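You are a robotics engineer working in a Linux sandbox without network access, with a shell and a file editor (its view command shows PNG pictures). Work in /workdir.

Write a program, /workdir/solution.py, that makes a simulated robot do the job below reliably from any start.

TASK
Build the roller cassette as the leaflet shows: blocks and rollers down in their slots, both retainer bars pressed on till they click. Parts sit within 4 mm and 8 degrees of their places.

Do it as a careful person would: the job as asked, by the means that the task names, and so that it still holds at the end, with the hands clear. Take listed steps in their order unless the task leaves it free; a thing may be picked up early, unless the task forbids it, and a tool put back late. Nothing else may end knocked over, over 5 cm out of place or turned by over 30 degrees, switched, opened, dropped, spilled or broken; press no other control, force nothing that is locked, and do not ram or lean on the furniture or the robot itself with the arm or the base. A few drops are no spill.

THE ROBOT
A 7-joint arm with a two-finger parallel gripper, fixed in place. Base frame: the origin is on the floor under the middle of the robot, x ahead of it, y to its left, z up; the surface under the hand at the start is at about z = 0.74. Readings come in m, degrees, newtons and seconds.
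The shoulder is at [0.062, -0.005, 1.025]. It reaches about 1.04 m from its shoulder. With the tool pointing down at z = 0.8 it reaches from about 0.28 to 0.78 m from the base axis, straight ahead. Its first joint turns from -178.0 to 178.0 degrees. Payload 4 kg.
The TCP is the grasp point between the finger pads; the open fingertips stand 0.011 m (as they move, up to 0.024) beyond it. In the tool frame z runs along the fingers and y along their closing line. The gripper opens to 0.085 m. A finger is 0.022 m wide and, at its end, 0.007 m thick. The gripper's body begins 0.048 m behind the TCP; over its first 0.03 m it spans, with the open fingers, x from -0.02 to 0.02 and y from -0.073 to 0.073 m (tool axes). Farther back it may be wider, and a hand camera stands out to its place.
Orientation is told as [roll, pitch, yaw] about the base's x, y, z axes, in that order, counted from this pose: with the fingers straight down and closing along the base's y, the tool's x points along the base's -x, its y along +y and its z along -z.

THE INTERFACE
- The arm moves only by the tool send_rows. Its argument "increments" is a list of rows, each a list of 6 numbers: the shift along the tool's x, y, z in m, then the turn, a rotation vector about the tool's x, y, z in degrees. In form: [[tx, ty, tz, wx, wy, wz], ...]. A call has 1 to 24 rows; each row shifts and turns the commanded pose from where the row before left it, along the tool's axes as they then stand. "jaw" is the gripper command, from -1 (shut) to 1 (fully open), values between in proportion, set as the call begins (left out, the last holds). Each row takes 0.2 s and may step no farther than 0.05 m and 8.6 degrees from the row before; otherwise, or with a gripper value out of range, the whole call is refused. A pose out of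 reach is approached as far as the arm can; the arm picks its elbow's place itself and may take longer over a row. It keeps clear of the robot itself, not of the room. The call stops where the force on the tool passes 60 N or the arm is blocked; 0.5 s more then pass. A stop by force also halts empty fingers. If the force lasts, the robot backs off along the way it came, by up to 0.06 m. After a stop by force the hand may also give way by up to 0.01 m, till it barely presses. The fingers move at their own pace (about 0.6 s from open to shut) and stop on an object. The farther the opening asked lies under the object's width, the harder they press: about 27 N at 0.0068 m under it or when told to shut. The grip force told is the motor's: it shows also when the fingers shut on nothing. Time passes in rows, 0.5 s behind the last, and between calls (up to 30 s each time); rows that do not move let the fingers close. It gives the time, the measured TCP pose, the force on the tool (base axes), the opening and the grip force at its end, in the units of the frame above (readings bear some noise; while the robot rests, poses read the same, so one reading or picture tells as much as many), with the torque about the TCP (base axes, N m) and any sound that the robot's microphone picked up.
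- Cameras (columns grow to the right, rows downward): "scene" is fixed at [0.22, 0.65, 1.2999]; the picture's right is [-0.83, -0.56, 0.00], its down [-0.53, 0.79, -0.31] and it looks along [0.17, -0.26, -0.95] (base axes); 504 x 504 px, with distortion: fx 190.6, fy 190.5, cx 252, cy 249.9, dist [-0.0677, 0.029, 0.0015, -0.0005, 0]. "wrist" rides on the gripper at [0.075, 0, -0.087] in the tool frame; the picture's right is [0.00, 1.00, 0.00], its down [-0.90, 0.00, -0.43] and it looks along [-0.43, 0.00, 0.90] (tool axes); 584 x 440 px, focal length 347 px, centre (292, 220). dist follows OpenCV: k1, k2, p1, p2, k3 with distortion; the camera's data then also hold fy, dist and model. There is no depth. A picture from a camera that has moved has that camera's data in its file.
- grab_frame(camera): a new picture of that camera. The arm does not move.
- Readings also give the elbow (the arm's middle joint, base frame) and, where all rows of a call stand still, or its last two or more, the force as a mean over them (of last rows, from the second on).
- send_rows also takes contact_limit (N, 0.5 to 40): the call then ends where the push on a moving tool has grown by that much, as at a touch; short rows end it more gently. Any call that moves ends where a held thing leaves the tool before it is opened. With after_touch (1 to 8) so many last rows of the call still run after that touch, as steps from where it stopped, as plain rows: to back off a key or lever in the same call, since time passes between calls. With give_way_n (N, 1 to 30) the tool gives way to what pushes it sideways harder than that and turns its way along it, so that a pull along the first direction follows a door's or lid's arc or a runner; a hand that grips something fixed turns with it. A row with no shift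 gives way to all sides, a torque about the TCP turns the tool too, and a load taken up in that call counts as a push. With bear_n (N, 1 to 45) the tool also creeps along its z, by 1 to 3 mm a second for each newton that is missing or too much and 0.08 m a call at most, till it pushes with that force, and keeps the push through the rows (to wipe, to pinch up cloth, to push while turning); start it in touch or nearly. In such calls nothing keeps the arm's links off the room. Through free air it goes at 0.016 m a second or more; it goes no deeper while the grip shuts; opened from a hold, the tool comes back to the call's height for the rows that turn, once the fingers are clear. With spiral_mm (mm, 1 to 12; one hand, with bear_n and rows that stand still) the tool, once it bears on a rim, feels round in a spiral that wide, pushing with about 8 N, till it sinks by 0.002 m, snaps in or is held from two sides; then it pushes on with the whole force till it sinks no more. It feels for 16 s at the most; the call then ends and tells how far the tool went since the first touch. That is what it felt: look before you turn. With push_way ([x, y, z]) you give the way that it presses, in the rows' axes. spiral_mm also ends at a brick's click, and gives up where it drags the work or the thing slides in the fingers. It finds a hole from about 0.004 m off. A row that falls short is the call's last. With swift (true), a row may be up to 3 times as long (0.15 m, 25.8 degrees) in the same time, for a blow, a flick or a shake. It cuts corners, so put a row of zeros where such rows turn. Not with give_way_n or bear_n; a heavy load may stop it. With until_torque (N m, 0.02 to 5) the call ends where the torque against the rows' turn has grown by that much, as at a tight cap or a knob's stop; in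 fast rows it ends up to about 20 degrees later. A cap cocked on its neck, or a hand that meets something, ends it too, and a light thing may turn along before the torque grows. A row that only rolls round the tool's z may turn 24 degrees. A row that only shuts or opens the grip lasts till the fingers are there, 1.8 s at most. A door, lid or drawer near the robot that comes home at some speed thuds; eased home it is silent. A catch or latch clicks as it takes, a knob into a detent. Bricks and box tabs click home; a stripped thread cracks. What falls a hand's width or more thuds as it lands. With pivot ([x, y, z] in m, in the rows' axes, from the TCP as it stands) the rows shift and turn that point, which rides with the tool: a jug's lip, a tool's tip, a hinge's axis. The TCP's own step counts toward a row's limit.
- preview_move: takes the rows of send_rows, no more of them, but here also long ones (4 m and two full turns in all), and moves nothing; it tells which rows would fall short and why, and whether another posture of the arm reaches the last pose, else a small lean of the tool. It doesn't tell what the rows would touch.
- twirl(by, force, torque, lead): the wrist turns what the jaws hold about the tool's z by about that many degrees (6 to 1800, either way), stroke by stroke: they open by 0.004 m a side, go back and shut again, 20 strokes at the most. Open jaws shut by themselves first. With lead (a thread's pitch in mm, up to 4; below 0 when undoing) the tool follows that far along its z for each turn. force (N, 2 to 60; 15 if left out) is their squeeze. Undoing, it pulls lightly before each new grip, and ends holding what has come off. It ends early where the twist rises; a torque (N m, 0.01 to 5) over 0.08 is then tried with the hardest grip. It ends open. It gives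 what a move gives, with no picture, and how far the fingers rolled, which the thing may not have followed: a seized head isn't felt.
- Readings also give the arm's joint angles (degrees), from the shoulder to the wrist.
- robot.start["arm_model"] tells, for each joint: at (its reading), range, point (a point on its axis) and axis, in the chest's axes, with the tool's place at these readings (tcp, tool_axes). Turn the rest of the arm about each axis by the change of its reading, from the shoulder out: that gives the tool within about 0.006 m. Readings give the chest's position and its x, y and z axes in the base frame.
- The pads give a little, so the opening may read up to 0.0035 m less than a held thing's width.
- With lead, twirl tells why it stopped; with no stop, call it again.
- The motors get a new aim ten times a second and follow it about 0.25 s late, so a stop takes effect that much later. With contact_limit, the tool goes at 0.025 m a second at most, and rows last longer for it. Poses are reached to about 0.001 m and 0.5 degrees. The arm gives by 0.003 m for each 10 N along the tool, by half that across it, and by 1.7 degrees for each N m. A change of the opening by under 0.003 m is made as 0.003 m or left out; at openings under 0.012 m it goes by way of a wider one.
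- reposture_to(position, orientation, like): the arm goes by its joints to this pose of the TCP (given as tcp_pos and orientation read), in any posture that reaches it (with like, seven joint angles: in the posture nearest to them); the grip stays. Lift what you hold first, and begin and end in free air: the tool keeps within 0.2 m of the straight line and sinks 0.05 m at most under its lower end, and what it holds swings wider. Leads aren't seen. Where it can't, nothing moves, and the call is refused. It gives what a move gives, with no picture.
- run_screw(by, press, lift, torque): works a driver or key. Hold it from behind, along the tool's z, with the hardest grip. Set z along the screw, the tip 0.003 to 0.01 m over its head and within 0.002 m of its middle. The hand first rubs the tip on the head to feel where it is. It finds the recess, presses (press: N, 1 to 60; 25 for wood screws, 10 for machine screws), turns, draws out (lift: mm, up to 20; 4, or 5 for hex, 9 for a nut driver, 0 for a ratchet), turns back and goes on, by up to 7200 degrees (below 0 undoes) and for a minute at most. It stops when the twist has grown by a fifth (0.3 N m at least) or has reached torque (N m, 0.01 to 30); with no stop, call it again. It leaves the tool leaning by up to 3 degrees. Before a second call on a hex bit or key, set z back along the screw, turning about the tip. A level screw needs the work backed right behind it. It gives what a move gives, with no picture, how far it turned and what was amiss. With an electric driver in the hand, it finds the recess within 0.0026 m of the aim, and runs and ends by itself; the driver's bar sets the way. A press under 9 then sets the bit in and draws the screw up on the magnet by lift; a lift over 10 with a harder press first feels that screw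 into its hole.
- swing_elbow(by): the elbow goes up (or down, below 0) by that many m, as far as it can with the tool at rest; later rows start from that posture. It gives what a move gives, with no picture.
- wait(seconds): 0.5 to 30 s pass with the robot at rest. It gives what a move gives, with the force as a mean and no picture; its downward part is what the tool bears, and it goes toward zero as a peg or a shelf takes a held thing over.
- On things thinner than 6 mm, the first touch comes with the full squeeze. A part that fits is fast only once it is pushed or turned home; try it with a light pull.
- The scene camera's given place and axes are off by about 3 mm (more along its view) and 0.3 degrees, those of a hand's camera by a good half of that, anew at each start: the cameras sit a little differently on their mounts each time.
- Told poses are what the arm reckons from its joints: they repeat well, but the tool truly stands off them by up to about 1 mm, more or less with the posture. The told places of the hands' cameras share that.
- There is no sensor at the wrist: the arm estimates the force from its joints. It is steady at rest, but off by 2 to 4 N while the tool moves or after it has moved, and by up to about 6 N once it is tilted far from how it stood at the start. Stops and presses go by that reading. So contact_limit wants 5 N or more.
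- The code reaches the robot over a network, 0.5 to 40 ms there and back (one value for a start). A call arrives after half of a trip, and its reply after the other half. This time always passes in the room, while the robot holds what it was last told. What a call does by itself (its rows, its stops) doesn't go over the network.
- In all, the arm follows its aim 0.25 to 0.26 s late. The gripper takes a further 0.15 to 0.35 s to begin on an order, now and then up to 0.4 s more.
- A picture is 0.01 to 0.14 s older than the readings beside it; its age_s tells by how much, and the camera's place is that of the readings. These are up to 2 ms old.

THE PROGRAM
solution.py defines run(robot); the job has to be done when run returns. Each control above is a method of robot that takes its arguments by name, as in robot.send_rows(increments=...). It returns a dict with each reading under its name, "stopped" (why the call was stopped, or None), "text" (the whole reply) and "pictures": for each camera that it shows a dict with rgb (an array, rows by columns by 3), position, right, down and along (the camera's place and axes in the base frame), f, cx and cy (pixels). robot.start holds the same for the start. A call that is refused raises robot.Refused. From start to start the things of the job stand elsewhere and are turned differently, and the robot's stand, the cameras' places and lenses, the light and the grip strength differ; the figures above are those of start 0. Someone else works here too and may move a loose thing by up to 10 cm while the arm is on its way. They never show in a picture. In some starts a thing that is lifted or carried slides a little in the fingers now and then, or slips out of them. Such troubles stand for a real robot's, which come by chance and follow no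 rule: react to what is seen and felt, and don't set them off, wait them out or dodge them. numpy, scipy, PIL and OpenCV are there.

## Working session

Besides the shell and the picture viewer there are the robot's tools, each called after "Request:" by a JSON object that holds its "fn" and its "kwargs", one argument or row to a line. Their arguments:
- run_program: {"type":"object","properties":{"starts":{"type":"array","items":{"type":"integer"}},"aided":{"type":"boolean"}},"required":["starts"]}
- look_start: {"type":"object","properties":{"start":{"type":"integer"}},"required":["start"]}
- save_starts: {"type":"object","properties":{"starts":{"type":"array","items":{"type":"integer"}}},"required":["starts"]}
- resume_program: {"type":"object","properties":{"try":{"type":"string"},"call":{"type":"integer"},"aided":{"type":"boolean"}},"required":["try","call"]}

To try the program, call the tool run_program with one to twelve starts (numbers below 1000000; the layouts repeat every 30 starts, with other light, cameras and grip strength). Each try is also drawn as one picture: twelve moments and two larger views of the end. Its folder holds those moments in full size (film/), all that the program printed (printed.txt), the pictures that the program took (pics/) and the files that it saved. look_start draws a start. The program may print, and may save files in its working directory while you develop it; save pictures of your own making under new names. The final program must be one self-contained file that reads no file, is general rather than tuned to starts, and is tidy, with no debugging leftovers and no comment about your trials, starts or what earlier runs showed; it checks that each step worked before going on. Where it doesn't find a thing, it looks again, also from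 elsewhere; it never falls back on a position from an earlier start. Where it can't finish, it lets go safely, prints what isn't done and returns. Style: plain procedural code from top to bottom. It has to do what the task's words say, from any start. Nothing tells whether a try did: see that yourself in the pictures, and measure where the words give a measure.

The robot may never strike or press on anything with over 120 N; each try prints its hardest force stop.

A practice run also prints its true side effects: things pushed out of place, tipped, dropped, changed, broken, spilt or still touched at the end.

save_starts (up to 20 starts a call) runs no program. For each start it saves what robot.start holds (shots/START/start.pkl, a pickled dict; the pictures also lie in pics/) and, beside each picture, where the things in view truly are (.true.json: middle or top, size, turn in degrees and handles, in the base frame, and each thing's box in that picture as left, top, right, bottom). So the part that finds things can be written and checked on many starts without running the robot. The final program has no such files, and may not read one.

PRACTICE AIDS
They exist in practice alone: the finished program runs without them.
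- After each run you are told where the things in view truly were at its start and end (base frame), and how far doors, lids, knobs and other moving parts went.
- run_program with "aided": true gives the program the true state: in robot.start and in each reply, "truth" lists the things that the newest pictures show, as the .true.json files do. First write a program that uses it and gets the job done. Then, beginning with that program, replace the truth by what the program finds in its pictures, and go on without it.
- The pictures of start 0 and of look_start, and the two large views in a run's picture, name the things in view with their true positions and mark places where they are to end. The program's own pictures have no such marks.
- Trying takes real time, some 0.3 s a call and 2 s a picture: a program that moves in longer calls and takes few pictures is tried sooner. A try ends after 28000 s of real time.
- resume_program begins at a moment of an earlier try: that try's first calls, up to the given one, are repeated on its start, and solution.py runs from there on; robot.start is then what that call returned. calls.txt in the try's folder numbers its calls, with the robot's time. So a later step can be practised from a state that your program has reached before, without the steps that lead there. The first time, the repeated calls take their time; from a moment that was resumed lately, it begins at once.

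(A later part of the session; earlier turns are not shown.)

```bash
cd /workdir && cat src/a_geometry.py src/b_vision.py
```

```text
"""Builds the roller cassette in the leaflet's order: low blocks, metal rollers, tall blocks,
rubber rollers, the adhesive roll and the two retainer bars.

Things are found by fitting edge models to the hand camera's pictures. Poses are 4 x 4 matrices
in metres, angles are degrees, and the shapes are given in millimetres. A block's x runs along
its notch, a bar's y along its length, and the x of a roller or the frame along the roller axis.
"""
from contextlib import suppress
from functools import cache
from itertools import islice, product
from types import SimpleNamespace

import cv2
import numpy as np
from scipy.fft import fft2, ifft2
from scipy.ndimage import gaussian_filter
from scipy.spatial import ConvexHull
from scipy.spatial.transform import Rotation

MM = 0.001
SIDES = (-1, 1)


# ---------------------------------------------------------------- poses

def pose(x=0.0, y=0.0, z=0.0, yaw=0.0, pitch=0.0, roll=0.0):
    T = np.eye(4)
    T[:3, :3] = Rotation.from_euler("xyz", [roll, pitch, yaw], degrees=True).as_matrix()
    T[:3, 3] = x, y, z
    return T


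def screw(step):
    """The pose for a shift and a rotation vector in degrees."""
    T = pose(*step[:3])
    T[:3, :3] = Rotation.from_rotvec(step[3:], degrees=True).as_matrix()
    return T


def step_between(A, B):
    """The shift and rotation vector, in A's axes, that lead to B."""
    D = inverse(A) @ B
    return np.r_[D[:3, 3], Rotation.from_matrix(D[:3, :3]).as_rotvec(degrees=True)]


def inverse(T):
    return np.linalg.inv(T)


def apply(T, points):
    return np.asarray(points) @ T[:3, :3].T + T[:3, 3]


def norm(v):
    return np.linalg.norm(v, axis=-1)


def unit(v):
    return np.asarray(v) / max(norm(v), 1e-12)


def angle_between(a, b):
    return np.degrees(np.arctan2(norm(np.cross(a, b)), np.dot(a, b)))


def wrap(angle):
    return (angle + 180) % 360 - 180


def heading(v):
    return np.degrees(np.arctan2(v[1], v[0]))


def turned(T, rotation, point):
    """The pose, turned about a point by a rotation vector in the base's axes."""
    return pose(*point) @ screw(np.r_[0, 0, 0, rotation]) @ pose(*-np.asarray(point)) @ T


def rotation_onto(a, b):
    """The rotation vector that turns one direction onto another."""
    return Rotation.align_vectors([b], [a])[0].as_rotvec(degrees=True)


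def apart(A, B):
    """The distance between two poses, seen from above."""
    return norm(A[:2, 3] - B[:2, 3])


DOWN = pose(pitch=180)


# ---------------------------------------------------------------- shapes

def slab(x, y, z, top_x=None, top_y=None):
    """The corners of a box, whose top may be narrowed to a chamfer."""
    rings = ((x, y, z[0]), (top_x or x, top_y or y, z[1]))
    return MM * np.array([[sorted(xs)[i], sorted(ys)[j], height] for xs, ys, height in rings
                          for i, j in ((0, 0), (1, 0), (1, 1), (0, 1))])


def ring(x, radius, count):
    angles = np.arange(count) * 2 * np.pi / count
    return np.c_[np.full(count, x), radius * np.cos(angles), radius * np.sin(angles)]


def faces_of(corners):
    return np.unique(ConvexHull(corners).equations.round(7), axis=0)


def outside_by(solids, points):
    """How far each point lies outside the nearest of some convex solids."""
    return np.min([(points @ f[:, :3].T + f[:, 3]).max(1) for f in solids], axis=0)


def solid_model(hulls, **edges):
    """A thing made of convex hulls, with the box round it."""
    low, high = np.concatenate(hulls).min(0), np.concatenate(hulls).max(0)
    return SimpleNamespace(hulls=hulls, solids=[faces_of(hull) for hull in hulls], low=low, high=high,
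                           box=np.c_[np.r_[np.eye(3), -np.eye(3)], np.r_[-high, low]], **edges)


def build_model(slabs=(), rods=(), spacing=1.5, pins=(), most=1000):
    """A thing made of slabs and of rods along x (from, to, radius), with at most so many points on each edge."""
    spacing, rods = spacing * MM, np.array(rods) * MM
    hulls = list(slabs) + [np.r_[ring(a, r, 16), ring(b, r, 16)] for a, b, r in rods]
    solids = [faces_of(hull) for hull in hulls]
    points, tangents = [], []
    for corners, i in product(slabs, range(4)):
        for a, b in (corners[[i, (i + 1) % 4]], corners[[i + 4, (i + 1) % 4 + 4]], corners[[i, i + 4]]):
            count = min(int(norm(b - a) / spacing + 0.3), most)
            points += [a + (b - a) * (k + 0.5) / count for k in range(count)]
            tangents += [(b - a) / norm(b - a)] * count
    for a, b, radius in rods:
        for x in (a, b):
            rim = ring(x, radius, int(2 * np.pi * radius / spacing))
            points += list(rim)
            tangents += list(np.cross([1, 0, 0], rim) / radius)
    points, tangents = np.array(points), np.array(tangents)
    # Seams where two solids meet flush, and buried edges, don't show.
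    u = np.cross(tangents, [0.31, 0.57, 0.76])
    u /= norm(u)[:, None]
    v = np.cross(tangents, u)
    filled = sum(outside_by(solids, points + 0.1 * MM * (u * np.cos(a) + v * np.sin(a))) < 0
                 for a in np.arange(24) * np.pi / 12)
    shown = (abs(filled - 12) > 1) & (filled < 23)
    skin = [points[::4]] + [ring(x, radius, 8) for a, b, radius in rods for x in np.arange(a, b, 4 * MM)]
    return solid_model(hulls + list(pins), rods=rods, spacing=spacing, points=points[shown], tangents=tangents[shown],
                       skin=np.concatenate(skin))


def frame_model():
    slabs = [slab((-110, 110), (-60, 60), (0, 9))]
    for s in SIDES:
        x = (80 * s, 90 * s)
        slabs.append(slab(x, (-12, 12), (9, 65.5)))
        for q in SIDES:
            slabs.append(slab(x, (12 * q, 30 * q), (9, 13.5)))
            for a, b, foot in ((30, 50, 9), (4.35, 12, 65.5)):
                slabs.append(slab(x, (a * q, b * q), (foot, 83.5)))
                slabs.append(slab(x, (a * q, b * q), (83.5, 85.5), (81.8 * s, 88.2 * s),
                                  ((a + 1.8) * q, (b - 1.8) * q)))
    pins = [slab((82.5 * s, 87.5 * s), (37.5 * q, 42.5 * q), (85.5, 96)) for s, q in product(SIDES, SIDES)]
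    return build_model(slabs, spacing=2, pins=pins)


def block_model(floor, height):
    slabs = []
    for x, half in (((-9.4, -5.25), 13), ((-5.25, 5.25), 8.65), ((5.25, 9.4), 13)):
        slabs.append(slab(x, (-half, half), (0, floor)))
        for q in SIDES:
            y = (4.3 * q, half * q)
            slabs.append(slab(x, y, (floor, height - 1.5)))
            slabs.append(slab(x, y, (height - 1.5, height), x, (5.8 * q, half * q)))
    return build_model(slabs, spacing=1.2)


def roller_model(half, radius, collar):
    return build_model(rods=[(-half, half, radius), (-97.3, 97.3, 3.8),
                             (collar - 3.2, collar, 6.3), (-collar, 3.2 - collar, 6.3)])


def bar_model():
    base, rib = slab((-8, 8), (-49.8, 49.8), (0, 11)), slab((-7.4, 7.4), (-24.6, 24.6), (11, 18))
    return build_model([base, rib], spacing=1.2, most=16)


def cradle_model():
    slabs = [slab((-97, 97), (-132.5, 132.5), (0, 6))]
    ends = [-132.5] + [y + 4.5 * s for y in CRADLE_SEATS for s in SIDES] + [132.5]
    for s in SIDES:
        slabs.append(slab((83 * s, 91 * s), (-132.5, 132.5), (6, 26)))
        slabs += [slab((83 * s, 91 * s), ends[k:k + 2], (26, 32)) for k in range(0, len(ends), 2)]
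    return build_model(slabs, spacing=3)


def leaflet_model():
    card = apply(pose(z=2 * MM, roll=60), slab((-213, 213), (0, 305), (-2, 0)))
    return build_model([card], spacing=6)


SLOTS = list(product((-0.085, 0.085), (-0.021, 0.021)))
CRADLE_SEATS = (-108.5, -58.5, -8.5, 41.5, 101.5)
FULL_CRADLE = [("adhesive roll" if y == CRADLE_SEATS[-1] else "metal roller", pose(0, y * MM, 0.030))
               for y in CRADLE_SEATS]
MODELS = {
    "frame": frame_model(),
    "cradle": cradle_model(),
    "leaflet": leaflet_model(),
    "low block": block_model(6.3, 14.2),
    "tall block": block_model(16.6, 26.3),
    "metal roller": roller_model(55, 11.85, 73.8),
    "rubber roller": roller_model(55, 11.85, 73.8),
    "adhesive roll": roller_model(52.3, 21.85, 78.5),
    "retainer bar": bar_model(),
}


def thing(kind, T, seen_from=np.inf):
    return SimpleNamespace(kind=kind, model=MODELS[kind], pose=T, seen_from=seen_from, first_eye=None, sure=True)


def clearance(points, things):
    """The least distance between some points and some things, up to 15 mm."""
    least = 0.015
    for item in things:
        local = apply(inverse(item.pose), points)
        near = local[(local @ item.model.box[:, :3].T + item.model.box[:, 3]).max(1) < least]
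        if len(near):
            least = min(least, outside_by(item.model.solids, near).min())
    return least


PALM = slab((-14.5, 14.5), (-20, 20), (-78, -48))


def fingertip(gap):
    """How far the fingertips stand beyond the TCP; they swing on an arc."""
    return np.sqrt(0.0575 ** 2 - (gap / 2 - 0.0057) ** 2) - 0.033


def finger_slabs(gap):
    """The pads, knuckles and links of both fingers, in the tool's axes."""
    y, tip = gap / 2 / MM, fingertip(gap) / MM
    slabs = []
    for s in SIDES:
        slabs.append(slab((-11, 11), (y * s, (y + 7) * s), (tip - 38, tip)))
        slabs.append(slab((-14, 14), ((y + 3) * s, (y + 32) * s), (tip - 52, tip - 5),
                          (-8, 8), ((y + 5) * s, (y + 10) * s)))
        slabs.append(slab((-20, 20), (8 * s, 68 * s), (-75, tip - 42), (-20, 20), ((y + 3) * s, (y + 31) * s)))
    return slabs


# ---------------------------------------------------------------- pictures

def camera_pose(picture):
    T = pose(*picture["position"])
    T[:3, :3] = Rotation.from_matrix(np.c_[picture["right"], picture["down"], picture["along"]]).as_matrix()
    return T


def make_view(picture, camera, tool=None, gap=None):
    """A picture without distortion, with its place, its edge field and the part that the fingers leave free."""
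    f, cx, cy = picture["f"], picture["cx"] - 0.5, picture["cy"] - 0.5
    image = picture["rgb"].astype(np.float32)
    if "dist" in picture:
        lens = np.array([[f, 0, cx], [0, picture["fy"], cy], [0, 0, 1]])
        image = cv2.undistort(image, lens, np.array(picture["dist"], float), None,
                              np.array([[f, 0, cx], [0, f, cy], [0, 0, 1]]))
    image = cv2.GaussianBlur(image, (0, 0), 0.7)
    view = SimpleNamespace(image=image, camera=camera, tool=tool, f=f, centre=np.array([cx, cy]),
                           field=edge_field(image), chance=0.3, inside=np.zeros(image.shape[:2], np.uint8))
    view.inside[4:-4, 4:-4] = 1
    fingers = np.zeros_like(view.inside)
    for corners in [] if tool is None else finger_slabs(gap):
        outline = project(view, apply(tool, corners)).round().astype(np.int32)
        cv2.fillConvexPoly(fingers, cv2.convexHull(outline), 1)
    view.free = view.inside * (1 - cv2.dilate(fingers, np.ones((5, 5), np.uint8)))
    return view


def gradient_of(image):
    return cv2.Sobel(image, cv2.CV_32F, 1, 0) + 1j * cv2.Sobel(image, cv2.CV_32F, 0, 1)


def edge_field(image):
    """Per pixel, the edge's normal at twice its angle; clear edges have length 1, grain nearly 0."""
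    gradient = gradient_of(image)
    power = norm(gradient) ** 2
    field = (gradient ** 2).sum(2) / (power + 6 * np.median(power) + 40)
    return np.dstack([field.real, field.imag]).astype(np.float32)


def altered(original, **changes):
    return SimpleNamespace(**{**vars(original), **changes})


def crisp(view):
    """The view without the soft edges of shadows and highlights."""
    sharpness = norm(gradient_of(view.image)) / np.hypot(norm(gradient_of(cv2.GaussianBlur(view.image, (0, 0), 1.5))), 1)
    return altered(view, field=view.field * np.clip((sharpness[..., None] - 1) / 0.4, 0, 1), chance=0.15)


def project(view, points):
    local = apply(inverse(view.camera), points)
    return view.centre + view.f * local[..., :2] / np.maximum(local[..., 2:], 1e-3)


def onto_level(view, pixels, z):
    """Where the rays through some pixels meet the level z."""
    flat = (np.asarray(pixels, float) - view.centre) / view.f
    rays = np.concatenate([flat, np.ones_like(flat[..., :1])], -1) @ view.camera[:3, :3].T
    return view.camera[:3, 3] + rays * (z - view.camera[2, 3]) / np.minimum(rays[..., 2:], -1e-3)


def sample(image, pixels, how=cv2.INTER_LINEAR):
    """The image at a table of pixel positions; zero beyond its border."""
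    return cv2.remap(image, pixels.astype(np.float32), None, how)


def unmasked(mask, pixels):
    return sample(mask, pixels[None], cv2.INTER_NEAREST)[0] > 0


def behind(faces, points, eye):
    """Tells which points a convex solid hides from the eye."""
    here = faces[:, :3] @ points.T + faces[:, 3:] + 0.05 * MM
    slope = faces[:, :3] @ eye[:, None] + faces[:, 3:] + 0.05 * MM - here
    crossing = -here / np.where(abs(slope) < 1e-12, 1e-12, slope)
    return np.where(slope < 0, crossing, 0).max(0).clip(0) < np.where(slope > 0, crossing, 1).min(0).clip(None, 1)


def hidden_by(model, points, eye):
    hidden = behind(model.box, points, eye)
    if hidden.any():
        hidden[hidden] = np.any([behind(faces, points[hidden], eye) for faces in model.solids], axis=0)
    return hidden


def visible_edges(view, model, T, others=(), held=False):
    """The model's edge points that the view shows, with their pixels, normals and weights."""
    eye = apply(inverse(T), view.camera[:3, 3])
    points, tangents = [model.points], [model.tangents]
    for a, b, radius in model.rods:
        x = np.arange(a + model.spacing / 2, b, model.spacing)
        for s in SIDES:
            angle = np.arctan2(eye[2], eye[1]) + s * np.arccos(min(1, radius / norm(eye[1:])))
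            points.append(np.c_[x, np.tile(radius * np.array([np.cos(angle), np.sin(angle)]), (len(x), 1))])
            tangents.append(np.tile([1.0, 0, 0], (len(x), 1)))
    points, tangents = np.concatenate(points), np.concatenate(tangents)
    world = apply(T, points)
    pixels = project(view, world)
    shown = unmasked(view.inside if held else view.free, pixels) & ~hidden_by(model, points, eye)
    for other in others:
        back = inverse(other.pose)
        shown[shown] = ~hidden_by(other.model, apply(back, world[shown]), apply(back, view.camera[:3, 3]))
    points, pixels = points[shown], pixels[shown]
    along = project(view, apply(T, points + 0.01 * model.spacing * tangents[shown])) - pixels
    length = norm(along) + 1e-9
    return SimpleNamespace(points=points, pixels=pixels, normals=along[:, ::-1] * [-1, 1] / length[:, None],
                           weights=np.minimum(100 * length / 3, 1))


def agreement(field, edges, shifts):
    """For each shift in pixels, common or one to a point, how well the picture's edges lie along the model's."""
    if edges.weights.sum() < 5:
        return np.zeros(len(shifts))
    nx, ny = edges.normals.T
    wanted = np.c_[nx * nx - ny * ny, 2 * nx * ny] * edges.weights[:, None] / edges.weights.sum()
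    return (sample(field, edges.pixels + np.reshape(shifts, (len(shifts), -1, 2))) * wanted).sum((1, 2))


def score(view, model, T, others=(), held=False):
    return agreement(view.field, visible_edges(view, model, T, others, held), [[0, 0]])[0]


def nearest_edges(image, pixels, normals, span):
    """How far along its normal the picture's edge lies from each pixel, and how strong it is."""
    steps = np.arange(-span - 1.5, span + 1.6, 0.5)
    line = pixels[:, None] + steps[None, :, None] * normals[:, None]
    sideways = (normals[:, ::-1] * [-1, 1])[:, None]
    profile = sum(sample(image, line + k * sideways, cv2.INTER_CUBIC) for k in (-1, 0, 1)) / 3
    slope = norm(profile[:, 2:] - profile[:, :-2])
    before, here, after, steps = slope[:, :-2], slope[:, 1:-1], slope[:, 2:], steps[2:-2]
    merit = ((here >= before) & (here > after)) * np.sqrt(here) * np.exp(-0.5 * (steps / (0.6 * span)) ** 2)
    best = np.arange(len(pixels)), merit.argmax(1)
    bend = np.minimum(before[best] - 2 * here[best] + after[best], -1e-6)
    return steps[best[1]] + 0.25 * (before[best] - after[best]) / bend, here[best] * (merit[best] > 0)


def edge_marks(view, model, T, others, held, span):
    """The model's edge points in a view, with how far off the picture's edge lies and how far that is trusted."""
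    marks = visible_edges(view, model, T, others, held)
    marks.view, marks.offsets, marks.trust = view, np.zeros(len(marks.points)), np.zeros(len(marks.points))
    if len(marks.points) >= 10:
        marks.offsets, strength = nearest_edges(view.image, marks.pixels, marks.normals, span)
        marks.trust = marks.weights * np.clip((strength - 2) / 10, 0, 1) ** 2
    return marks


def misses(marked, T):
    return np.concatenate([((project(m.view, apply(T, m.points)) - m.pixels) * m.normals).sum(1) - m.offsets
                           for m in marked])


def fit(views, model, start, freedom, others=(), held=False, spans=(4, 3, 2, 1.5, 1.5)):
    """Draws a pose onto the edges in some views.

    freedom tells how far it may be expected to lie from start: mm along, then degrees about its own axes.
    """
    scale = np.array(freedom, float) * [MM, MM, MM, 1, 1, 1]
    x = np.zeros(6)
    for span in spans:
        marked = [edge_marks(view, model, start @ screw(x * scale), others, held, span) for view in views]
        trust = np.concatenate([marks.trust for marks in marked])
        for _ in range(2):
            r = misses(marked, start @ screw(x * scale))
            J = np.stack([(misses(marked, start @ screw((x + 1e-3 * e) * scale)) - r) / 1e-3 for e in np.eye(6)], 1)
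            w = trust / (1 + (r / (0.3 * span)) ** 2)
            x = x - np.linalg.solve(J.T @ (J * w[:, None]) + np.eye(6), J.T @ (w * r) + x)
    return start @ screw(x * scale)


def calibrate(view, gap):
    """The camera's true place on the tool, from the edges of the wide open finger pads."""
    y = gap / 2 / MM
    lines = [((11, 6.6, -24), (11, 6.6, -13), 8), ((11, 1.53, -24), (11, 1.53, 7.5), 20),
             ((11, 2.1, -24.85), (11, 6, -24.85), 6), ((11, 2.1, 9.1), (11, 6, 9.1), 6),
             ((-10.9, 0, -8), (-10.9, 0, 6), 12), ((11, 6.6, 4), (11, 6.6, 8), 5)]
    points, tangents = [], []
    for (a, b, count), s in product(lines, SIDES):
        a, b = (np.add(end, [0, y, 0]) * [1, s, 1] * MM for end in (a, b))
        points += list(np.linspace(a, b, count))
        tangents += [(b - a) / norm(b - a)] * count
    pads = solid_model([PALM], points=np.array(points), tangents=np.array(tangents), rods=[], spacing=2 * MM)
    shifts = MM * np.array(list(product(np.arange(-4.5, 5, 1.5), (-3, 0, 3), range(-6, 7, 2))))
    tries = [fit([view], pads, view.tool @ pose(*shift), (2, 2, 2, 0.15, 0.15, 0.15), held=True,
                 spans=(8, 6, 4, 3, 2, 1.5, 1.5)) for shift in shifts]
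    seen = max(tries, key=lambda T: score(view, pads, T, held=True))
    return inverse(seen) @ view.camera, score(view, pads, seen, held=True)


# ---------------------------------------------------------------- finding the large things

def level_field(views, z, x, y):
    """The edges of some views as they would lie on the level z, over a grid."""
    total, count = 0, 0
    for view in views:
        pixels = project(view, np.dstack([x, y, np.full_like(x, z)]))
        free = sample(view.free, pixels, cv2.INTER_NEAREST)
        field = sample(view.field, pixels)
        normal = np.sqrt(field[..., 0] + 1j * field[..., 1])
        by_y, by_x = np.gradient(pixels, axis=(0, 1))
        on_level = sum(axis * (normal.real * g[..., 0] + normal.imag * g[..., 1])
                       for axis, g in ((1, by_x), (1j, by_y)))
        total = total + free * (on_level * abs(normal) / (abs(on_level) + 1e-9)) ** 2
        count = count + free
    return gaussian_filter(total / np.maximum(count, 1), 1.3).astype(np.complex64)


def rectangle(x, y, z):
    corners = [(x[0], y[0]), (x[1], y[0]), (x[1], y[1]), (x[0], y[1])]
    return [(corners[i], corners[(i + 1) % 4], z) for i in range(4)]


def long_lines(kind, rise):
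    """The outline of a bar or a roller that lies level, some mm above the table."""
    if kind == "retainer bar":
        return rectangle((-8, 8), (-49.8, 49.8), rise + 11) + rectangle((-7.4, 7.4), (-24.6, 24.6), rise + 18)
    (_, half, thick), (_, end, thin) = MODELS[kind].rods[:2] / MM
    z = rise + thick
    shafts = [((half * s, thin * q), (end * s, thin * q), z) for s, q in product(SIDES, SIDES)]
    return rectangle((-half, half), (-thick, thick), z) + shafts


# The level lines (from, to, height) by which each large thing is sought.
SIGNATURES = {
    "frame": rectangle((-110, 110), (-60, 60), 9) + [
        line for s, q in product(SIDES, SIDES) for y, z in (((30, 50), 84), ((4, 12), 84), ((12, 30), 13))
        for line in 2 * rectangle((80 * s, 90 * s), (y[0] * q, y[1] * q), z)],
    "cradle": [((x, -132), (x, 132), 31) for x in (-91, -83, 83, 91)] + [
        line for y, r in zip(CRADLE_SEATS, (12, 12, 12, 12, 23)) for line in 2 * rectangle((-55, 55), (y - r, y + r), 31)],
    "leaflet": [((-213, y / 2), (213, y / 2), round(2 + 0.866 * y)) for y in (0, 0, 9, 92, 176, 259, 305)] + [
        ((x, y / 2 - 10), (x, y / 2 + 10), round(2 + 0.866 * y)) for x in (-213, -68, 68, 213) for y in (9, 92, 176, 259)],
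}


def seek_large(views, lines, table, middle, within, yaws, count=6):
    """The likeliest poses of a pattern of lines on the table, within some distance of a point."""
    cell, size = 3.5 * MM, 64 * int((within + 0.25) / 0.112 + 0.8)
    steps = (np.arange(2 * size) - size) * cell / 2
    x, y = np.meshgrid(middle[0] + steps, middle[1] + steps)
    spectra = {z: fft2(level_field(views, table + z * MM, x, y)[::2, ::2]) for z in {z for _, _, z in lines}}
    found = []
    allowed = np.hypot(x - middle[0], y - middle[1])[::2, ::2] < within
    for yaw in yaws:
        kernels = {z: np.zeros((size, size), np.complex64) for z in spectra}
        for a, b, z in lines:
            a, b = (complex(*end) * np.exp(1j * np.radians(yaw)) * MM / cell for end in (a, b))
            parts = int(abs(b - a) * 2) + 1
            spots = a + (b - a) * (np.arange(parts) + 0.5) / parts
            np.add.at(kernels[z], (spots.imag.round().astype(int), spots.real.round().astype(int)),
                      -(b - a) ** 2 / abs(b - a) / parts)
        votes = ifft2(sum(spectra[z] * fft2(kernels[z]).conj() for z in spectra)).real * allowed
        row, column = np.unravel_index(votes.argmax(), votes.shape)
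        found.append((votes.max(), pose(middle[0] + steps[2 * column], middle[1] + steps[2 * row], table, yaw)))
    best = []
    for _, T in sorted(found, key=lambda entry: -entry[0]):
        if all(apart(T, U) > 0.01 or abs(step_between(T, U)[5]) > 8 for U in best):
            best.append(T)
    return best[:count]
```

```bash
cd /workdir && cat src/b_vision2.py src/c_motion.py
```

```text
# ---------------------------------------------------------------- finding the loose parts

ON_TABLE = (10, 10, 0.5, 0.1, 0.1, 15)

# The ways a part can lie (pitch, roll), each with the turn after which it repeats.
RESTS = {
    "block": [(0, 0, 180), (0, 180, 180), (90, 0, 360), (0, 90, 360)],
    "bar": [(0, 0, 180), (0, 180, 180), (90, 0, 360)],
    "roller": [(0, 0, 180)],
}
SHADES = {"low block": "pale", "tall block": "red", "retainer bar": "dark"}


def family(kind):
    return "block" if "block" in kind else "bar" if "bar" in kind else "roller"


def middle_of(part):
    return apply(part.pose, (part.model.low + part.model.high) / 2)


def corners_of(part):
    return apply(part.pose, list(product(*zip(part.model.low, part.model.high))))


def top_axis(T):
    """The direction of the pose's own axis that points most nearly upward."""
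    return max(np.r_[T[:3, :3].T, -T[:3, :3].T], key=lambda axis: axis[2])


def unrolled(T):
    """A roller's pose, rolled about its axis till its y is level."""
    return pose(*T[:3, 3], heading(T[:3, 0]), -np.degrees(np.arcsin(T[2, 0])))


def resting(model, pitch, roll):
    """The model's pose when it lies that way on a level, with its middle above the origin."""
    T = pose(pitch=pitch, roll=roll)
    corners = apply(T, list(product(*zip(model.low, model.high))))
    return pose(*-corners.mean(0)[:2], -corners[:, 2].min()) @ T


def upright_freedom(T, freedom):
    """A freedom told in level axes, in the axes of a part that lies on any of its sides."""
    upright = abs(T[2, :3]).argmax() == np.arange(3)
    return np.r_[np.where(upright, freedom[2], freedom[0]), np.where(upright, freedom[5], freedom[3])]


def silhouette(view, things):
    mask = np.zeros(view.free.shape, np.uint8)
    for item in things:
        for hull in item.model.hulls:
            corners = apply(item.pose, hull)
            if apply(inverse(view.camera), corners)[:, 2].min() > 0.005:
                outline = project(view, corners).clip(-9000, 9000).round().astype(np.int32)
                cv2.fillConvexPoly(mask, cv2.convexHull(outline), 1)
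    return cv2.dilate(mask, np.ones((5, 5), np.uint8))


def unexplained(view, known):
    """The view without the edges that the known things account for."""
    claimed = np.zeros(view.field.shape, np.float32)
    for item in known:
        edges = visible_edges(view, item.model, item.pose, [other for other in known if other is not item])
        reach = 0.6 * item.model.spacing * view.f / norm(view.camera[:3, 3] - item.pose[:3, 3])
        for pixel, (nx, ny) in zip(edges.pixels, edges.normals):
            a, b = ((pixel + s * reach * np.array([-ny, nx])).round().astype(int).tolist() for s in SIDES)
            cv2.line(claimed, a, b, (nx * nx - ny * ny, 2 * nx * ny), 4)
    kept = (claimed * view.field).sum(2) < 0.7 * norm(view.field)
    field = view.field * kept[..., None]
    return altered(view, field=field, soft=cv2.GaussianBlur(field, (0, 0), 0.8))


def blobs(view, table, known):
    """Patches that are paler, redder or darker than the ground round them, with their places and sizes."""
    bare = (view.free > 0) & (silhouette(view, known) == 0)
    if bare.mean() < 0.02:
        return []
    filled = np.where(bare[..., None], view.image, np.median(view.image[bare], axis=0))
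    small = cv2.resize(filled, None, fx=0.25, fy=0.25, interpolation=cv2.INTER_AREA).astype(np.uint8)
    window = 2 * int(0.011 * view.f / (view.camera[2, 3] - table)) + 1
    ground = cv2.resize(cv2.medianBlur(small, max(window, 5)), view.free.shape[::-1])
    red, green, _ = np.moveaxis((view.image + 8) / (ground + 8.0), 2, 0)
    reddish = (green < 0.62 * red) & (red > 0.7)
    found = []
    for shade, mask in (("pale", green > 1.17), ("red", reddish), ("dark", (red < 0.66) & ~reddish)):
        span = 2 * int(window / 5) + 1 if shade == "pale" else 3
        mask = cv2.morphologyEx((mask & bare).astype(np.uint8), cv2.MORPH_CLOSE, np.ones((span, span), np.uint8))
        for contour in cv2.findContours(mask, cv2.RETR_EXTERNAL, cv2.CHAIN_APPROX_SIMPLE)[0]:
            outline = onto_level(view, cv2.convexHull(contour)[:, 0], table + 0.013)[:, :2] / MM
            middle, sides, _ = cv2.minAreaRect(outline.astype(np.float32))
            found.append(SimpleNamespace(shade=shade, spot=np.array(middle) * MM, width=min(sides), length=max(sides)))
    return [blob for blob in found
            if 0.28 < norm(blob.spot) < 0.98 and norm(blob.spot - view.camera[:2, 3]) < view.camera[2, 3] - table]


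def blob_fits(blob, kind, slack=1.0):
    """Tells whether a patch has the shade and the size of this kind of part."""
    widths, lengths = ((10, 40), (80, 125)) if family(kind) == "bar" else ((12, 42), (18, 62))
    return (blob.shade == SHADES[kind] and widths[0] / slack < blob.width < widths[1] * slack
            and lengths[0] / slack < blob.length < lengths[1] * slack)


def evidence(view, part, others, held=False):
    """Counts the part's edges that the picture shows against those that it lacks."""
    edges = visible_edges(view, part.model, part.pose, others, held)
    return (agreement(view.field, edges, [[0, 0]])[0] - view.chance) * edges.weights.sum()


def match(view, kind, starts, within, freedom, others, held=False, count=4):
    """The part that best explains the picture, sought from some poses and up to some mm beside them."""
    model = MODELS[kind]
    per_mm = view.f * MM / norm(view.camera[:3, 3] - starts[0][:3, 3])
    soft = cv2.GaussianBlur(view.field, (0, 0), max(0.7, 0.4 * per_mm))
    steps = np.arange(-within, within + 0.1, max(0.8, 1 / per_mm)) * per_mm
    shifts, tries = np.array(list(product(steps, steps))), []
    for T in starts:
        edges = visible_edges(view, model, T, others if held else (), held)
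        votes = agreement(soft, edges, shifts)
        middle = middle_of(thing(kind, T))
        moved = onto_level(view, project(view, middle) + shifts[votes.argmax()], middle[2]) - middle
        tries.append((votes.max() * np.sqrt(edges.weights.sum()), pose(*moved) @ T))
    spans = [max(1.5, k * per_mm) for k in (1.5, 1.2, 0.8, 0.5, 0.5)]
    options = [thing(kind, fit([view], model, T, freedom, others, held, spans))
               for _, T in sorted(tries, key=lambda entry: -entry[0])[:count]]
    for option in options:
        option.quality = score(view, model, option.pose, others, held)
        option.evidence = evidence(view, option, others, held)
    return max(options, key=lambda option: option.quality if held else option.evidence)


def match_lying(view, part, yaws, others, within=8):
    """Seeks a part near where it is thought to lie, at these turns about the upright."""
    starts = [turned(part.pose, [0, 0, yaw], middle_of(part)) for yaw in yaws]
    return match(view, part.kind, starts, within, upright_freedom(part.pose, ON_TABLE), others)


def match_rest(view, kind, place, rest, others, within=8):
    """Seeks a block or bar that rests in a certain way near a place, at any turn."""
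    pitch, roll, period = rest
    part = thing(kind, pose(*place) @ resting(MODELS[kind], pitch, roll))
    return match_lying(view, part, range(0, period, 4 if family(kind) == "bar" else 10), others, within)


def standing_parts(view, table, known):
    """The blocks and bars that a view shows upright on the table, apart from the known things."""
    found = [match_rest(view, kind, (*blob.spot, table), RESTS[family(kind)][0], known)
             for blob, kind in product(blobs(view, table, known), SHADES) if blob_fits(blob, kind)]
    return [part for part in found if part.quality > 0.42]


def patches_like(view, kind, table, known):
    """The patches that might be a block or bar, also in front of the frame."""
    masked = [item for item in known if item.kind != "frame"]
    return [blob for blob in blobs(view, table, masked) if blob_fits(blob, kind, 1.6)]


def hints(view, kind, table, known):
    """What might be a part of this kind, lying anyhow; from one view its height is only a guess."""
    found, middle = [], onto_level(view, view.centre, table)
    if family(kind) != "roller":
        for blob, rest in product(patches_like(view, kind, table, known), RESTS[family(kind)]):
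            found.append(match_rest(view, kind, (*blob.spot, table), rest, (), 14))
    for rise in () if family(kind) == "block" else (0, 40, 85):
        places = seek_large([view], long_lines(kind, rise), table, middle, 0.33, np.arange(0, 180, 2), 3)
        for T, (pitch, roll, period) in product(places, RESTS[family(kind)]):
            part = thing(kind, pose(z=rise * MM) @ T @ resting(MODELS[kind], pitch, roll))
            found.append(match_lying(view, part, np.add.outer(range(0, period, 180), (0, -2, 2)).ravel(), ()))
    return found


def can_rest(part, table, known):
    """Tells whether a part about touches the table or a thing that can bear it, without cutting into any."""
    skin = apply(part.pose, part.model.skin)
    gap = min(skin[:, 2].min() - table, clearance(skin, [item for item in known if item.kind != "leaflet"]))
    return -2.5 * MM < min(gap, clearance(skin, known)) and gap < 4 * MM


def best_shifted(views, kind, poses, shifts):
    """Parts at these poses, each with the shift in space that the views favour most; the best first."""
    tries = []
    for T in poses:
        votes = 0
        for view in views:
            edges = visible_edges(view, MODELS[kind], T)
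            moved = project(view, apply(T, edges.points) + shifts[:, None]) - edges.pixels
            votes = votes + agreement(view.soft, edges, moved) * np.sqrt(edges.weights.sum())
        tries.append((votes.max(), pose(*shifts[votes.argmax()]) @ T))
    return [thing(kind, T) for _, T in sorted(tries, key=lambda entry: -entry[0])]


def along_sight(view, other, part, rises, tilts):
    """Moves and tilts a part in ways that one view can hardly tell, and rates each pose in the other view."""
    middle, length = middle_of(part), part.pose[:3, np.argmax(part.model.high - part.model.low)]
    sight = (view.camera[:3, 3] - middle) / (view.camera[2, 3] - middle[2])
    shifts = MM * np.array([a * sight + b * length for a, b in product(range(-15, 16), range(-4, 5, 2))])
    poses = [pose(*sight * rise) @ turned(part.pose, tilt * unit(np.cross(sight, length)), middle)
             for rise, tilt in product(rises, [0] if family(part.kind) == "block" else tilts)]
    return best_shifted([other], part.kind, poses, shifts)


def triangulate(view, other, hint, table):
    """The poses on which two views roughly agree, starting from what one of them shows."""
    rises = table - corners_of(hint)[:, 2].min() + np.array([0.013, 0.043, 0.073, 0.103])
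    found = []
    for part in along_sight(view, other, hint, rises, np.arange(-21, 22, 1.5))[:3]:
        for views in ((other, view), (view, other)):
            found.append(part)
            part = along_sight(*views, part, [0], np.arange(-9, 10))[0]
        found.append(part)
    return found


def caught_blocks(views, kind, frame):
    """Blocks as they might have been caught on the way into the frame's slots, rolled by any angle."""
    shifts = MM * np.array(list(product([0], np.arange(-9, 10, 1.5), np.arange(-30, 16, 1.5)))) @ frame.pose[:3, :3].T
    found = []
    for x, y in SLOTS:
        poses = [frame.pose @ pose(x, y, 0.09, roll=roll) @ pose(z=-MODELS[kind].high[2] / 2) for roll in range(0, 360, 10)]
        found += best_shifted(views, kind, poses, shifts)[:3]
    return found


def crossings(views, patches, table):
    """The points in space where the sight lines through the patches of two views meet."""
    levels, points = table + MM * np.arange(5, 110)[:, None], []
    for pair in product(*patches):
        a, b = (onto_level(view, project(view, [*patch.spot, table + 0.013]), levels) for view, patch in zip(views, pair))
        if norm(a - b).min() < 0.008:
            points.append((a + b)[norm(a - b).argmin()] / 2)
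    return points


def leaning_blocks(views, kind, point):
    """Blocks as they might lie about a point, turned anyhow."""
    blurred = [altered(view, soft=cv2.GaussianBlur(view.field, (0, 0), 1.8)) for view in views]
    poses = [pose(*point, yaw, slope) @ pose(z=-MODELS[kind].high[2] / 2, yaw=spin) for slope in range(9, 180, 18)
             for yaw in np.linspace(0, 360, int(20 * np.sin(np.radians(slope))) + 1, endpoint=False)
             for spin in range(0, 180, 18)]
    return best_shifted(blurred, kind, poses, MM * np.array(list(product((-4, -2, 0, 2, 4), repeat=3))))[:20]


def fit_both(views, part, known, slip=0.0):
    """Fits a part to two views, whose true places may stand some mm to opposite sides of the told ones."""
    across = slip * MM * unit(np.cross(views[0].camera[:3, 3] - views[1].camera[:3, 3], [0, 0, 1]))
    views = [altered(view, camera=pose(*s * across) @ view.camera) for view, s in zip(views, SIDES)]
    freedom = (5, 5, 5, 0.01 if family(part.kind) == "roller" else 8, 8, 8)
    part = thing(part.kind, fit(views, part.model, part.pose, freedom, known, spans=(3, 3, 2, 1.5, 1.5)))
    part.quality = min(score(view, part.model, part.pose, known) for view in views)
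    part.evidence = sum(evidence(view, part, known) for view in views)
    return part


def fallen_parts(views, kind, table, known):
    """The parts of this kind that two views agree on, apart from the known things, the surest first."""
    hinted = [hints(unexplained(view, known), kind, table, known) for view in views]
    views, found = [unexplained(crisp(view), known) for view in views], []
    for (view, other), options in zip((views, views[::-1]), hinted):
        for hint in sorted(options, key=lambda hint: -hint.evidence)[:8]:
            found += triangulate(view, other, hint, table)
    if family(kind) == "block":
        found += caught_blocks(views, kind, known[0])
        for point in crossings(views, [patches_like(view, kind, table, known) for view in views], table):
            if clearance(point[None], known) < 0.015:
                found += leaning_blocks(views, kind, point)
    found = sorted((fit_both(views, part, known) for part in found), key=lambda part: -part.evidence)
    found += [fit_both(views, part, known, slip) for part, slip in product(found[:16], (-1.3, 1.3))]
    found = [part for part in found if part.quality > 0.2 and part.evidence > 30 and can_rest(part, table, known)]
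    return sorted(found, key=lambda part: -part.evidence)


# ---------------------------------------------------------------- moving

UPPER_ARM, FOREARM, WRIST = 0.4207, 0.3143, 0.3095
ARM_REACH = 0.729
CARRY_HEIGHT = 0.155


class Unfinished(Exception):
    """The job can't be carried on."""


class Dropped(Exception):
    """The part has left the fingers."""


def tool_pose(reading):
    roll, pitch, yaw = reading["orientation"]
    return pose(*reading["tcp_pos"], yaw, pitch, roll) @ DOWN


def bearing(job, T):
    """The direction of a pose from the shoulder."""
    return heading(T[:3, 3] - job.shoulder)


def radius(job, T):
    return norm(T[:2, 3] - job.shoulder[:2])


def stretch(job, T):
    """The distance from shoulder to wrist that a tool pose asks for."""
    return norm(apply(T, [0, 0, -WRIST]) - job.shoulder)


def wrist_angles(job, T):
    """Roughly the last three joints' angles for a tool pose, with the elbow up; the first two without sign."""
    reach = apply(T, [0, 0, -WRIST]) - job.shoulder
    side, length = unit(np.cross([0, 0, 1], reach)), norm(reach)
    droop = np.arccos(np.clip((FOREARM ** 2 + length ** 2 - UPPER_ARM ** 2) / (2 * FOREARM * length), -1, 1))
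    forearm = Rotation.from_rotvec(droop * side).apply(reach)
    hinge = np.cross(forearm, T[:3, 2])
    return (angle_between(hinge, side), angle_between(forearm, T[:3, 2]),
            heading([-hinge @ T[:3, 1], hinge @ T[:3, 0]]))


def twist(job, T):
    return wrist_angles(job, T)[2]


def drawn_in(job, T, distance):
    """The pose, shifted toward the robot by some distance."""
    return pose(*(job.shoulder[:2] - T[:2, 3]) * max(distance, 0) / radius(job, T)) @ T


def within_reach(job, T):
    while stretch(job, T) > ARM_REACH and radius(job, T) > 0.3:
        T = drawn_in(job, T, max(stretch(job, T) - ARM_REACH, MM))
    return T


def raised(job, T):
    """The pose, lifted to a height that clears the frame."""
    return within_reach(job, pose(z=max(0, job.table + CARRY_HEIGHT - T[2, 3])) @ T)


def leaned(job, T):
    """The pose, leaned toward the robot about the fingertips as far as is needed to reach it."""
    axis = unit(np.cross(T[:3, 3] - job.shoulder, [0, 0, 1]))
    for _ in range(100):
        if stretch(job, T) <= ARM_REACH:
            break
        T = turned(T, 0.2 * axis, apply(T, [0, 0, 0.02]))
    return T


def straightened(T):
    """The tool pose, set upright if it leans steeply."""
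    steep = angle_between(T[:3, 2], [0, 0, -1]) > 32
    return turned(T, rotation_onto(T[:3, 2], [0, 0, -1]), T[:3, 3]) if steep else T


def station(job, direction, distance, height, facing):
    """A tool pose above the table, with the camera looking that far round from straight outward."""
    return pose(*job.shoulder[:2], job.table, direction) @ pose(distance, 0, height, facing) @ DOWN


def send(job, batch, **options):
    """Sends the tool through up to 24 poses, one to a row. Tells whether it got through."""
    rows = [step_between(A, B).round(6).tolist() for A, B in zip([job.aim] + batch, batch)]
    job.reading = job.robot.send_rows(increments=rows, **options)
    job.tool = tool_pose(job.reading)
    heard = str(job.reading.get("heard"))
    job.clicked = (job.clicked or "snap" in heard or "click" in heard) and "pop" not in heard
    miss = step_between(batch[-1], job.tool)
    if job.reading["stopped"] or norm(miss[:3]) > 0.02 or norm(miss[3:]) > 4:
        job.aim = job.tool
        return False
    # In free air the tool stands where it was sent, under load it gives way.
    loaded = norm(job.reading["contact_force"]) > 5
    job.aim = batch[-1] if loaded else batch[-1] @ screw(miss * [1, 1, 1, 0.4, 0.4, 0.4])
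    return True


def follow(job, poses, **options):
    """Sends the tool through poses and watches over the grip. Tells whether it got through."""
    for first in range(0, len(poses), 24):
        arrived = send(job, poses[first:first + 24], **options)
        if job.held and not grip_fits(job, job.held.width):
            raise Dropped
        if not arrived:
            job.bumps += any(words in str(job.reading["stopped"]) for words in ("its limit", "blocked"))
            if job.bumps > 1:
                job.bumps = 0
                raise Unfinished("the hand ran into something that was not seen")
            return False
    return True


def grip_fits(job, width):
    return -0.005 < job.reading["finger_gap"] - width < 0.003


def line(A, B, stride=0.03):
    step = step_between(A, B)
    count = int(max(norm(step[:3]) / stride, norm(step[3:]) / 7)) + 1
    return [A @ screw(step * (k + 1) / count) for k in range(count)]


def arc(job, A, B):
    """Poses round the robot from A to B, turning the way that the last joint allows."""
    joint = job.reading["joint angles"][6]
    turn = twist(job, B) - joint - wrap(twist(job, A) - joint)
    swing = wrap(bearing(job, B) - bearing(job, A))

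    def swung(T, share):
        return turned(turned(T, [0, 0, turn * share], T[:3, 3]), [0, 0, swing * share], job.shoulder)

    rest = step_between(A, swung(B, -1))
    count = int(max((np.radians(abs(swing)) * 0.7 + norm(rest[:3])) / 0.04,
                    (abs(swing + turn) + norm(rest[3:])) / 7, abs(turn) / 8)) + 1
    return [swung(A @ screw(rest * (k + 1) / count), (k + 1) / count) for k in range(count)]


def move(job, T, stride=0.03, **options):
    return follow(job, line(job.aim, T, stride) + [T], **options)


def lower(job, T, force, **options):
    """Moves in a straight line till it touches. Tells whether it got there untouched."""
    return follow(job, line(job.aim, T, 0.005), contact_limit=force, **options)


def settle(job, T):
    """Goes to a pose in free air and takes up what the joints lag behind."""
    for _ in range(4):
        if not move(job, T, 0.02):
            return False
        miss = step_between(job.tool, T)
        if norm(miss[:3]) < 0.4 * MM and norm(miss[3:]) < 0.35:
            break
    return True


def unwind(job):
    """Brings the arm back to its plain posture, high above the table, if the shoulder has turned away from the hand."""
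    joints, direction = job.reading["joint angles"], bearing(job, job.tool @ pose(z=-WRIST))
    if abs(joints[0] - direction) < 65:
        return
    move(job, within_reach(job, pose(z=max(0, job.table + 0.3 - job.aim[2, 3])) @ job.aim))
    for turn in sorted((-90, 0, 90), key=lambda turn: abs(turn - joints[6])):
        with suppress(job.robot.Refused):
            job.reading = job.robot.reposture_to(position=station(job, direction, 0.42, 0.33, 0)[:3, 3].tolist(),
                                                 orientation=[0, 0, wrap(direction + turn + 180)],
                                                 like=[direction, 20, 0, 80, 0, 80, turn])
            job.tool = job.aim = tool_pose(job.reading)
            return


def travel(job, T, **options):
    """Goes to a pose at a height that clears the frame, and keeps in from the leaflet on the way."""
    unwind(job)
    start, end = raised(job, job.aim), raised(job, T)
    middle = [start, end]
    if apart(start, end) > 0.06 or norm(step_between(start, end)[3:]) > 30:
        middle = [within_reach(job, straightened(drawn_in(job, U, radius(job, U) - 0.58))) for U in middle]
    path = line(job.aim, start) + line(start, middle[0]) + arc(job, *middle) + line(middle[1], end)
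    path = [B for A, B in zip([job.aim] + path, path) if not np.allclose(A, B, atol=1e-4)]
    if follow(job, path + [end], **options) and lower(job, T, 12):
        return move(job, T)
    move(job, raised(job, job.aim))
    return False


def jaw_for(gap):
    return float(np.clip(gap / 0.0428 - 1, -1, 1))


def set_jaw(job, gap):
    """Brings the fingers to an opening, or onto what lies between them."""
    follow(job, [job.aim], jaw=jaw_for(gap))


def look(job):
    picture = job.robot.grab_frame(camera="wrist")["pictures"]["wrist"]
    return make_view(picture, job.tool @ job.mount, job.tool, job.reading["finger_gap"])


def begin(robot):
    """Sets up what is kept through the job."""
    start = robot.start
    job = SimpleNamespace(robot=robot, reading=start, tool=tool_pose(start), aim=tool_pose(start), table=0.7385,
                          frame=None, cradle=None, leaflet=None, loose=[], placed=[], ground=[], last_seen=[],
                          failed_picks=[], held=None, clicked=False, bumps=0)
    chest = np.eye(4)
    chest[:3, :3], chest[:3, 3] = np.transpose(start["chest axes"]), start["chest position"]
    joints = start["arm_model"]["point"]
    job.shoulder = apply(chest, [joints[0][0], joints[0][1], joints[1][2]])
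    job.mount = inverse(job.tool) @ camera_pose(start["pictures"]["wrist"])
    return job


def find_mount(job):
    """Finds the hand camera's true place on the tool, if need be against other backgrounds."""
    for facing in (-90, 90, 180, -90):
        job.mount, quality = calibrate(look(job), job.reading["finger_gap"])
        if quality > 0.7:
            return
        travel(job, station(job, bearing(job, job.tool), 0.5, 0.33, facing), jaw=1)
    raise Unfinished("the hand camera does not show the fingers clearly")
```

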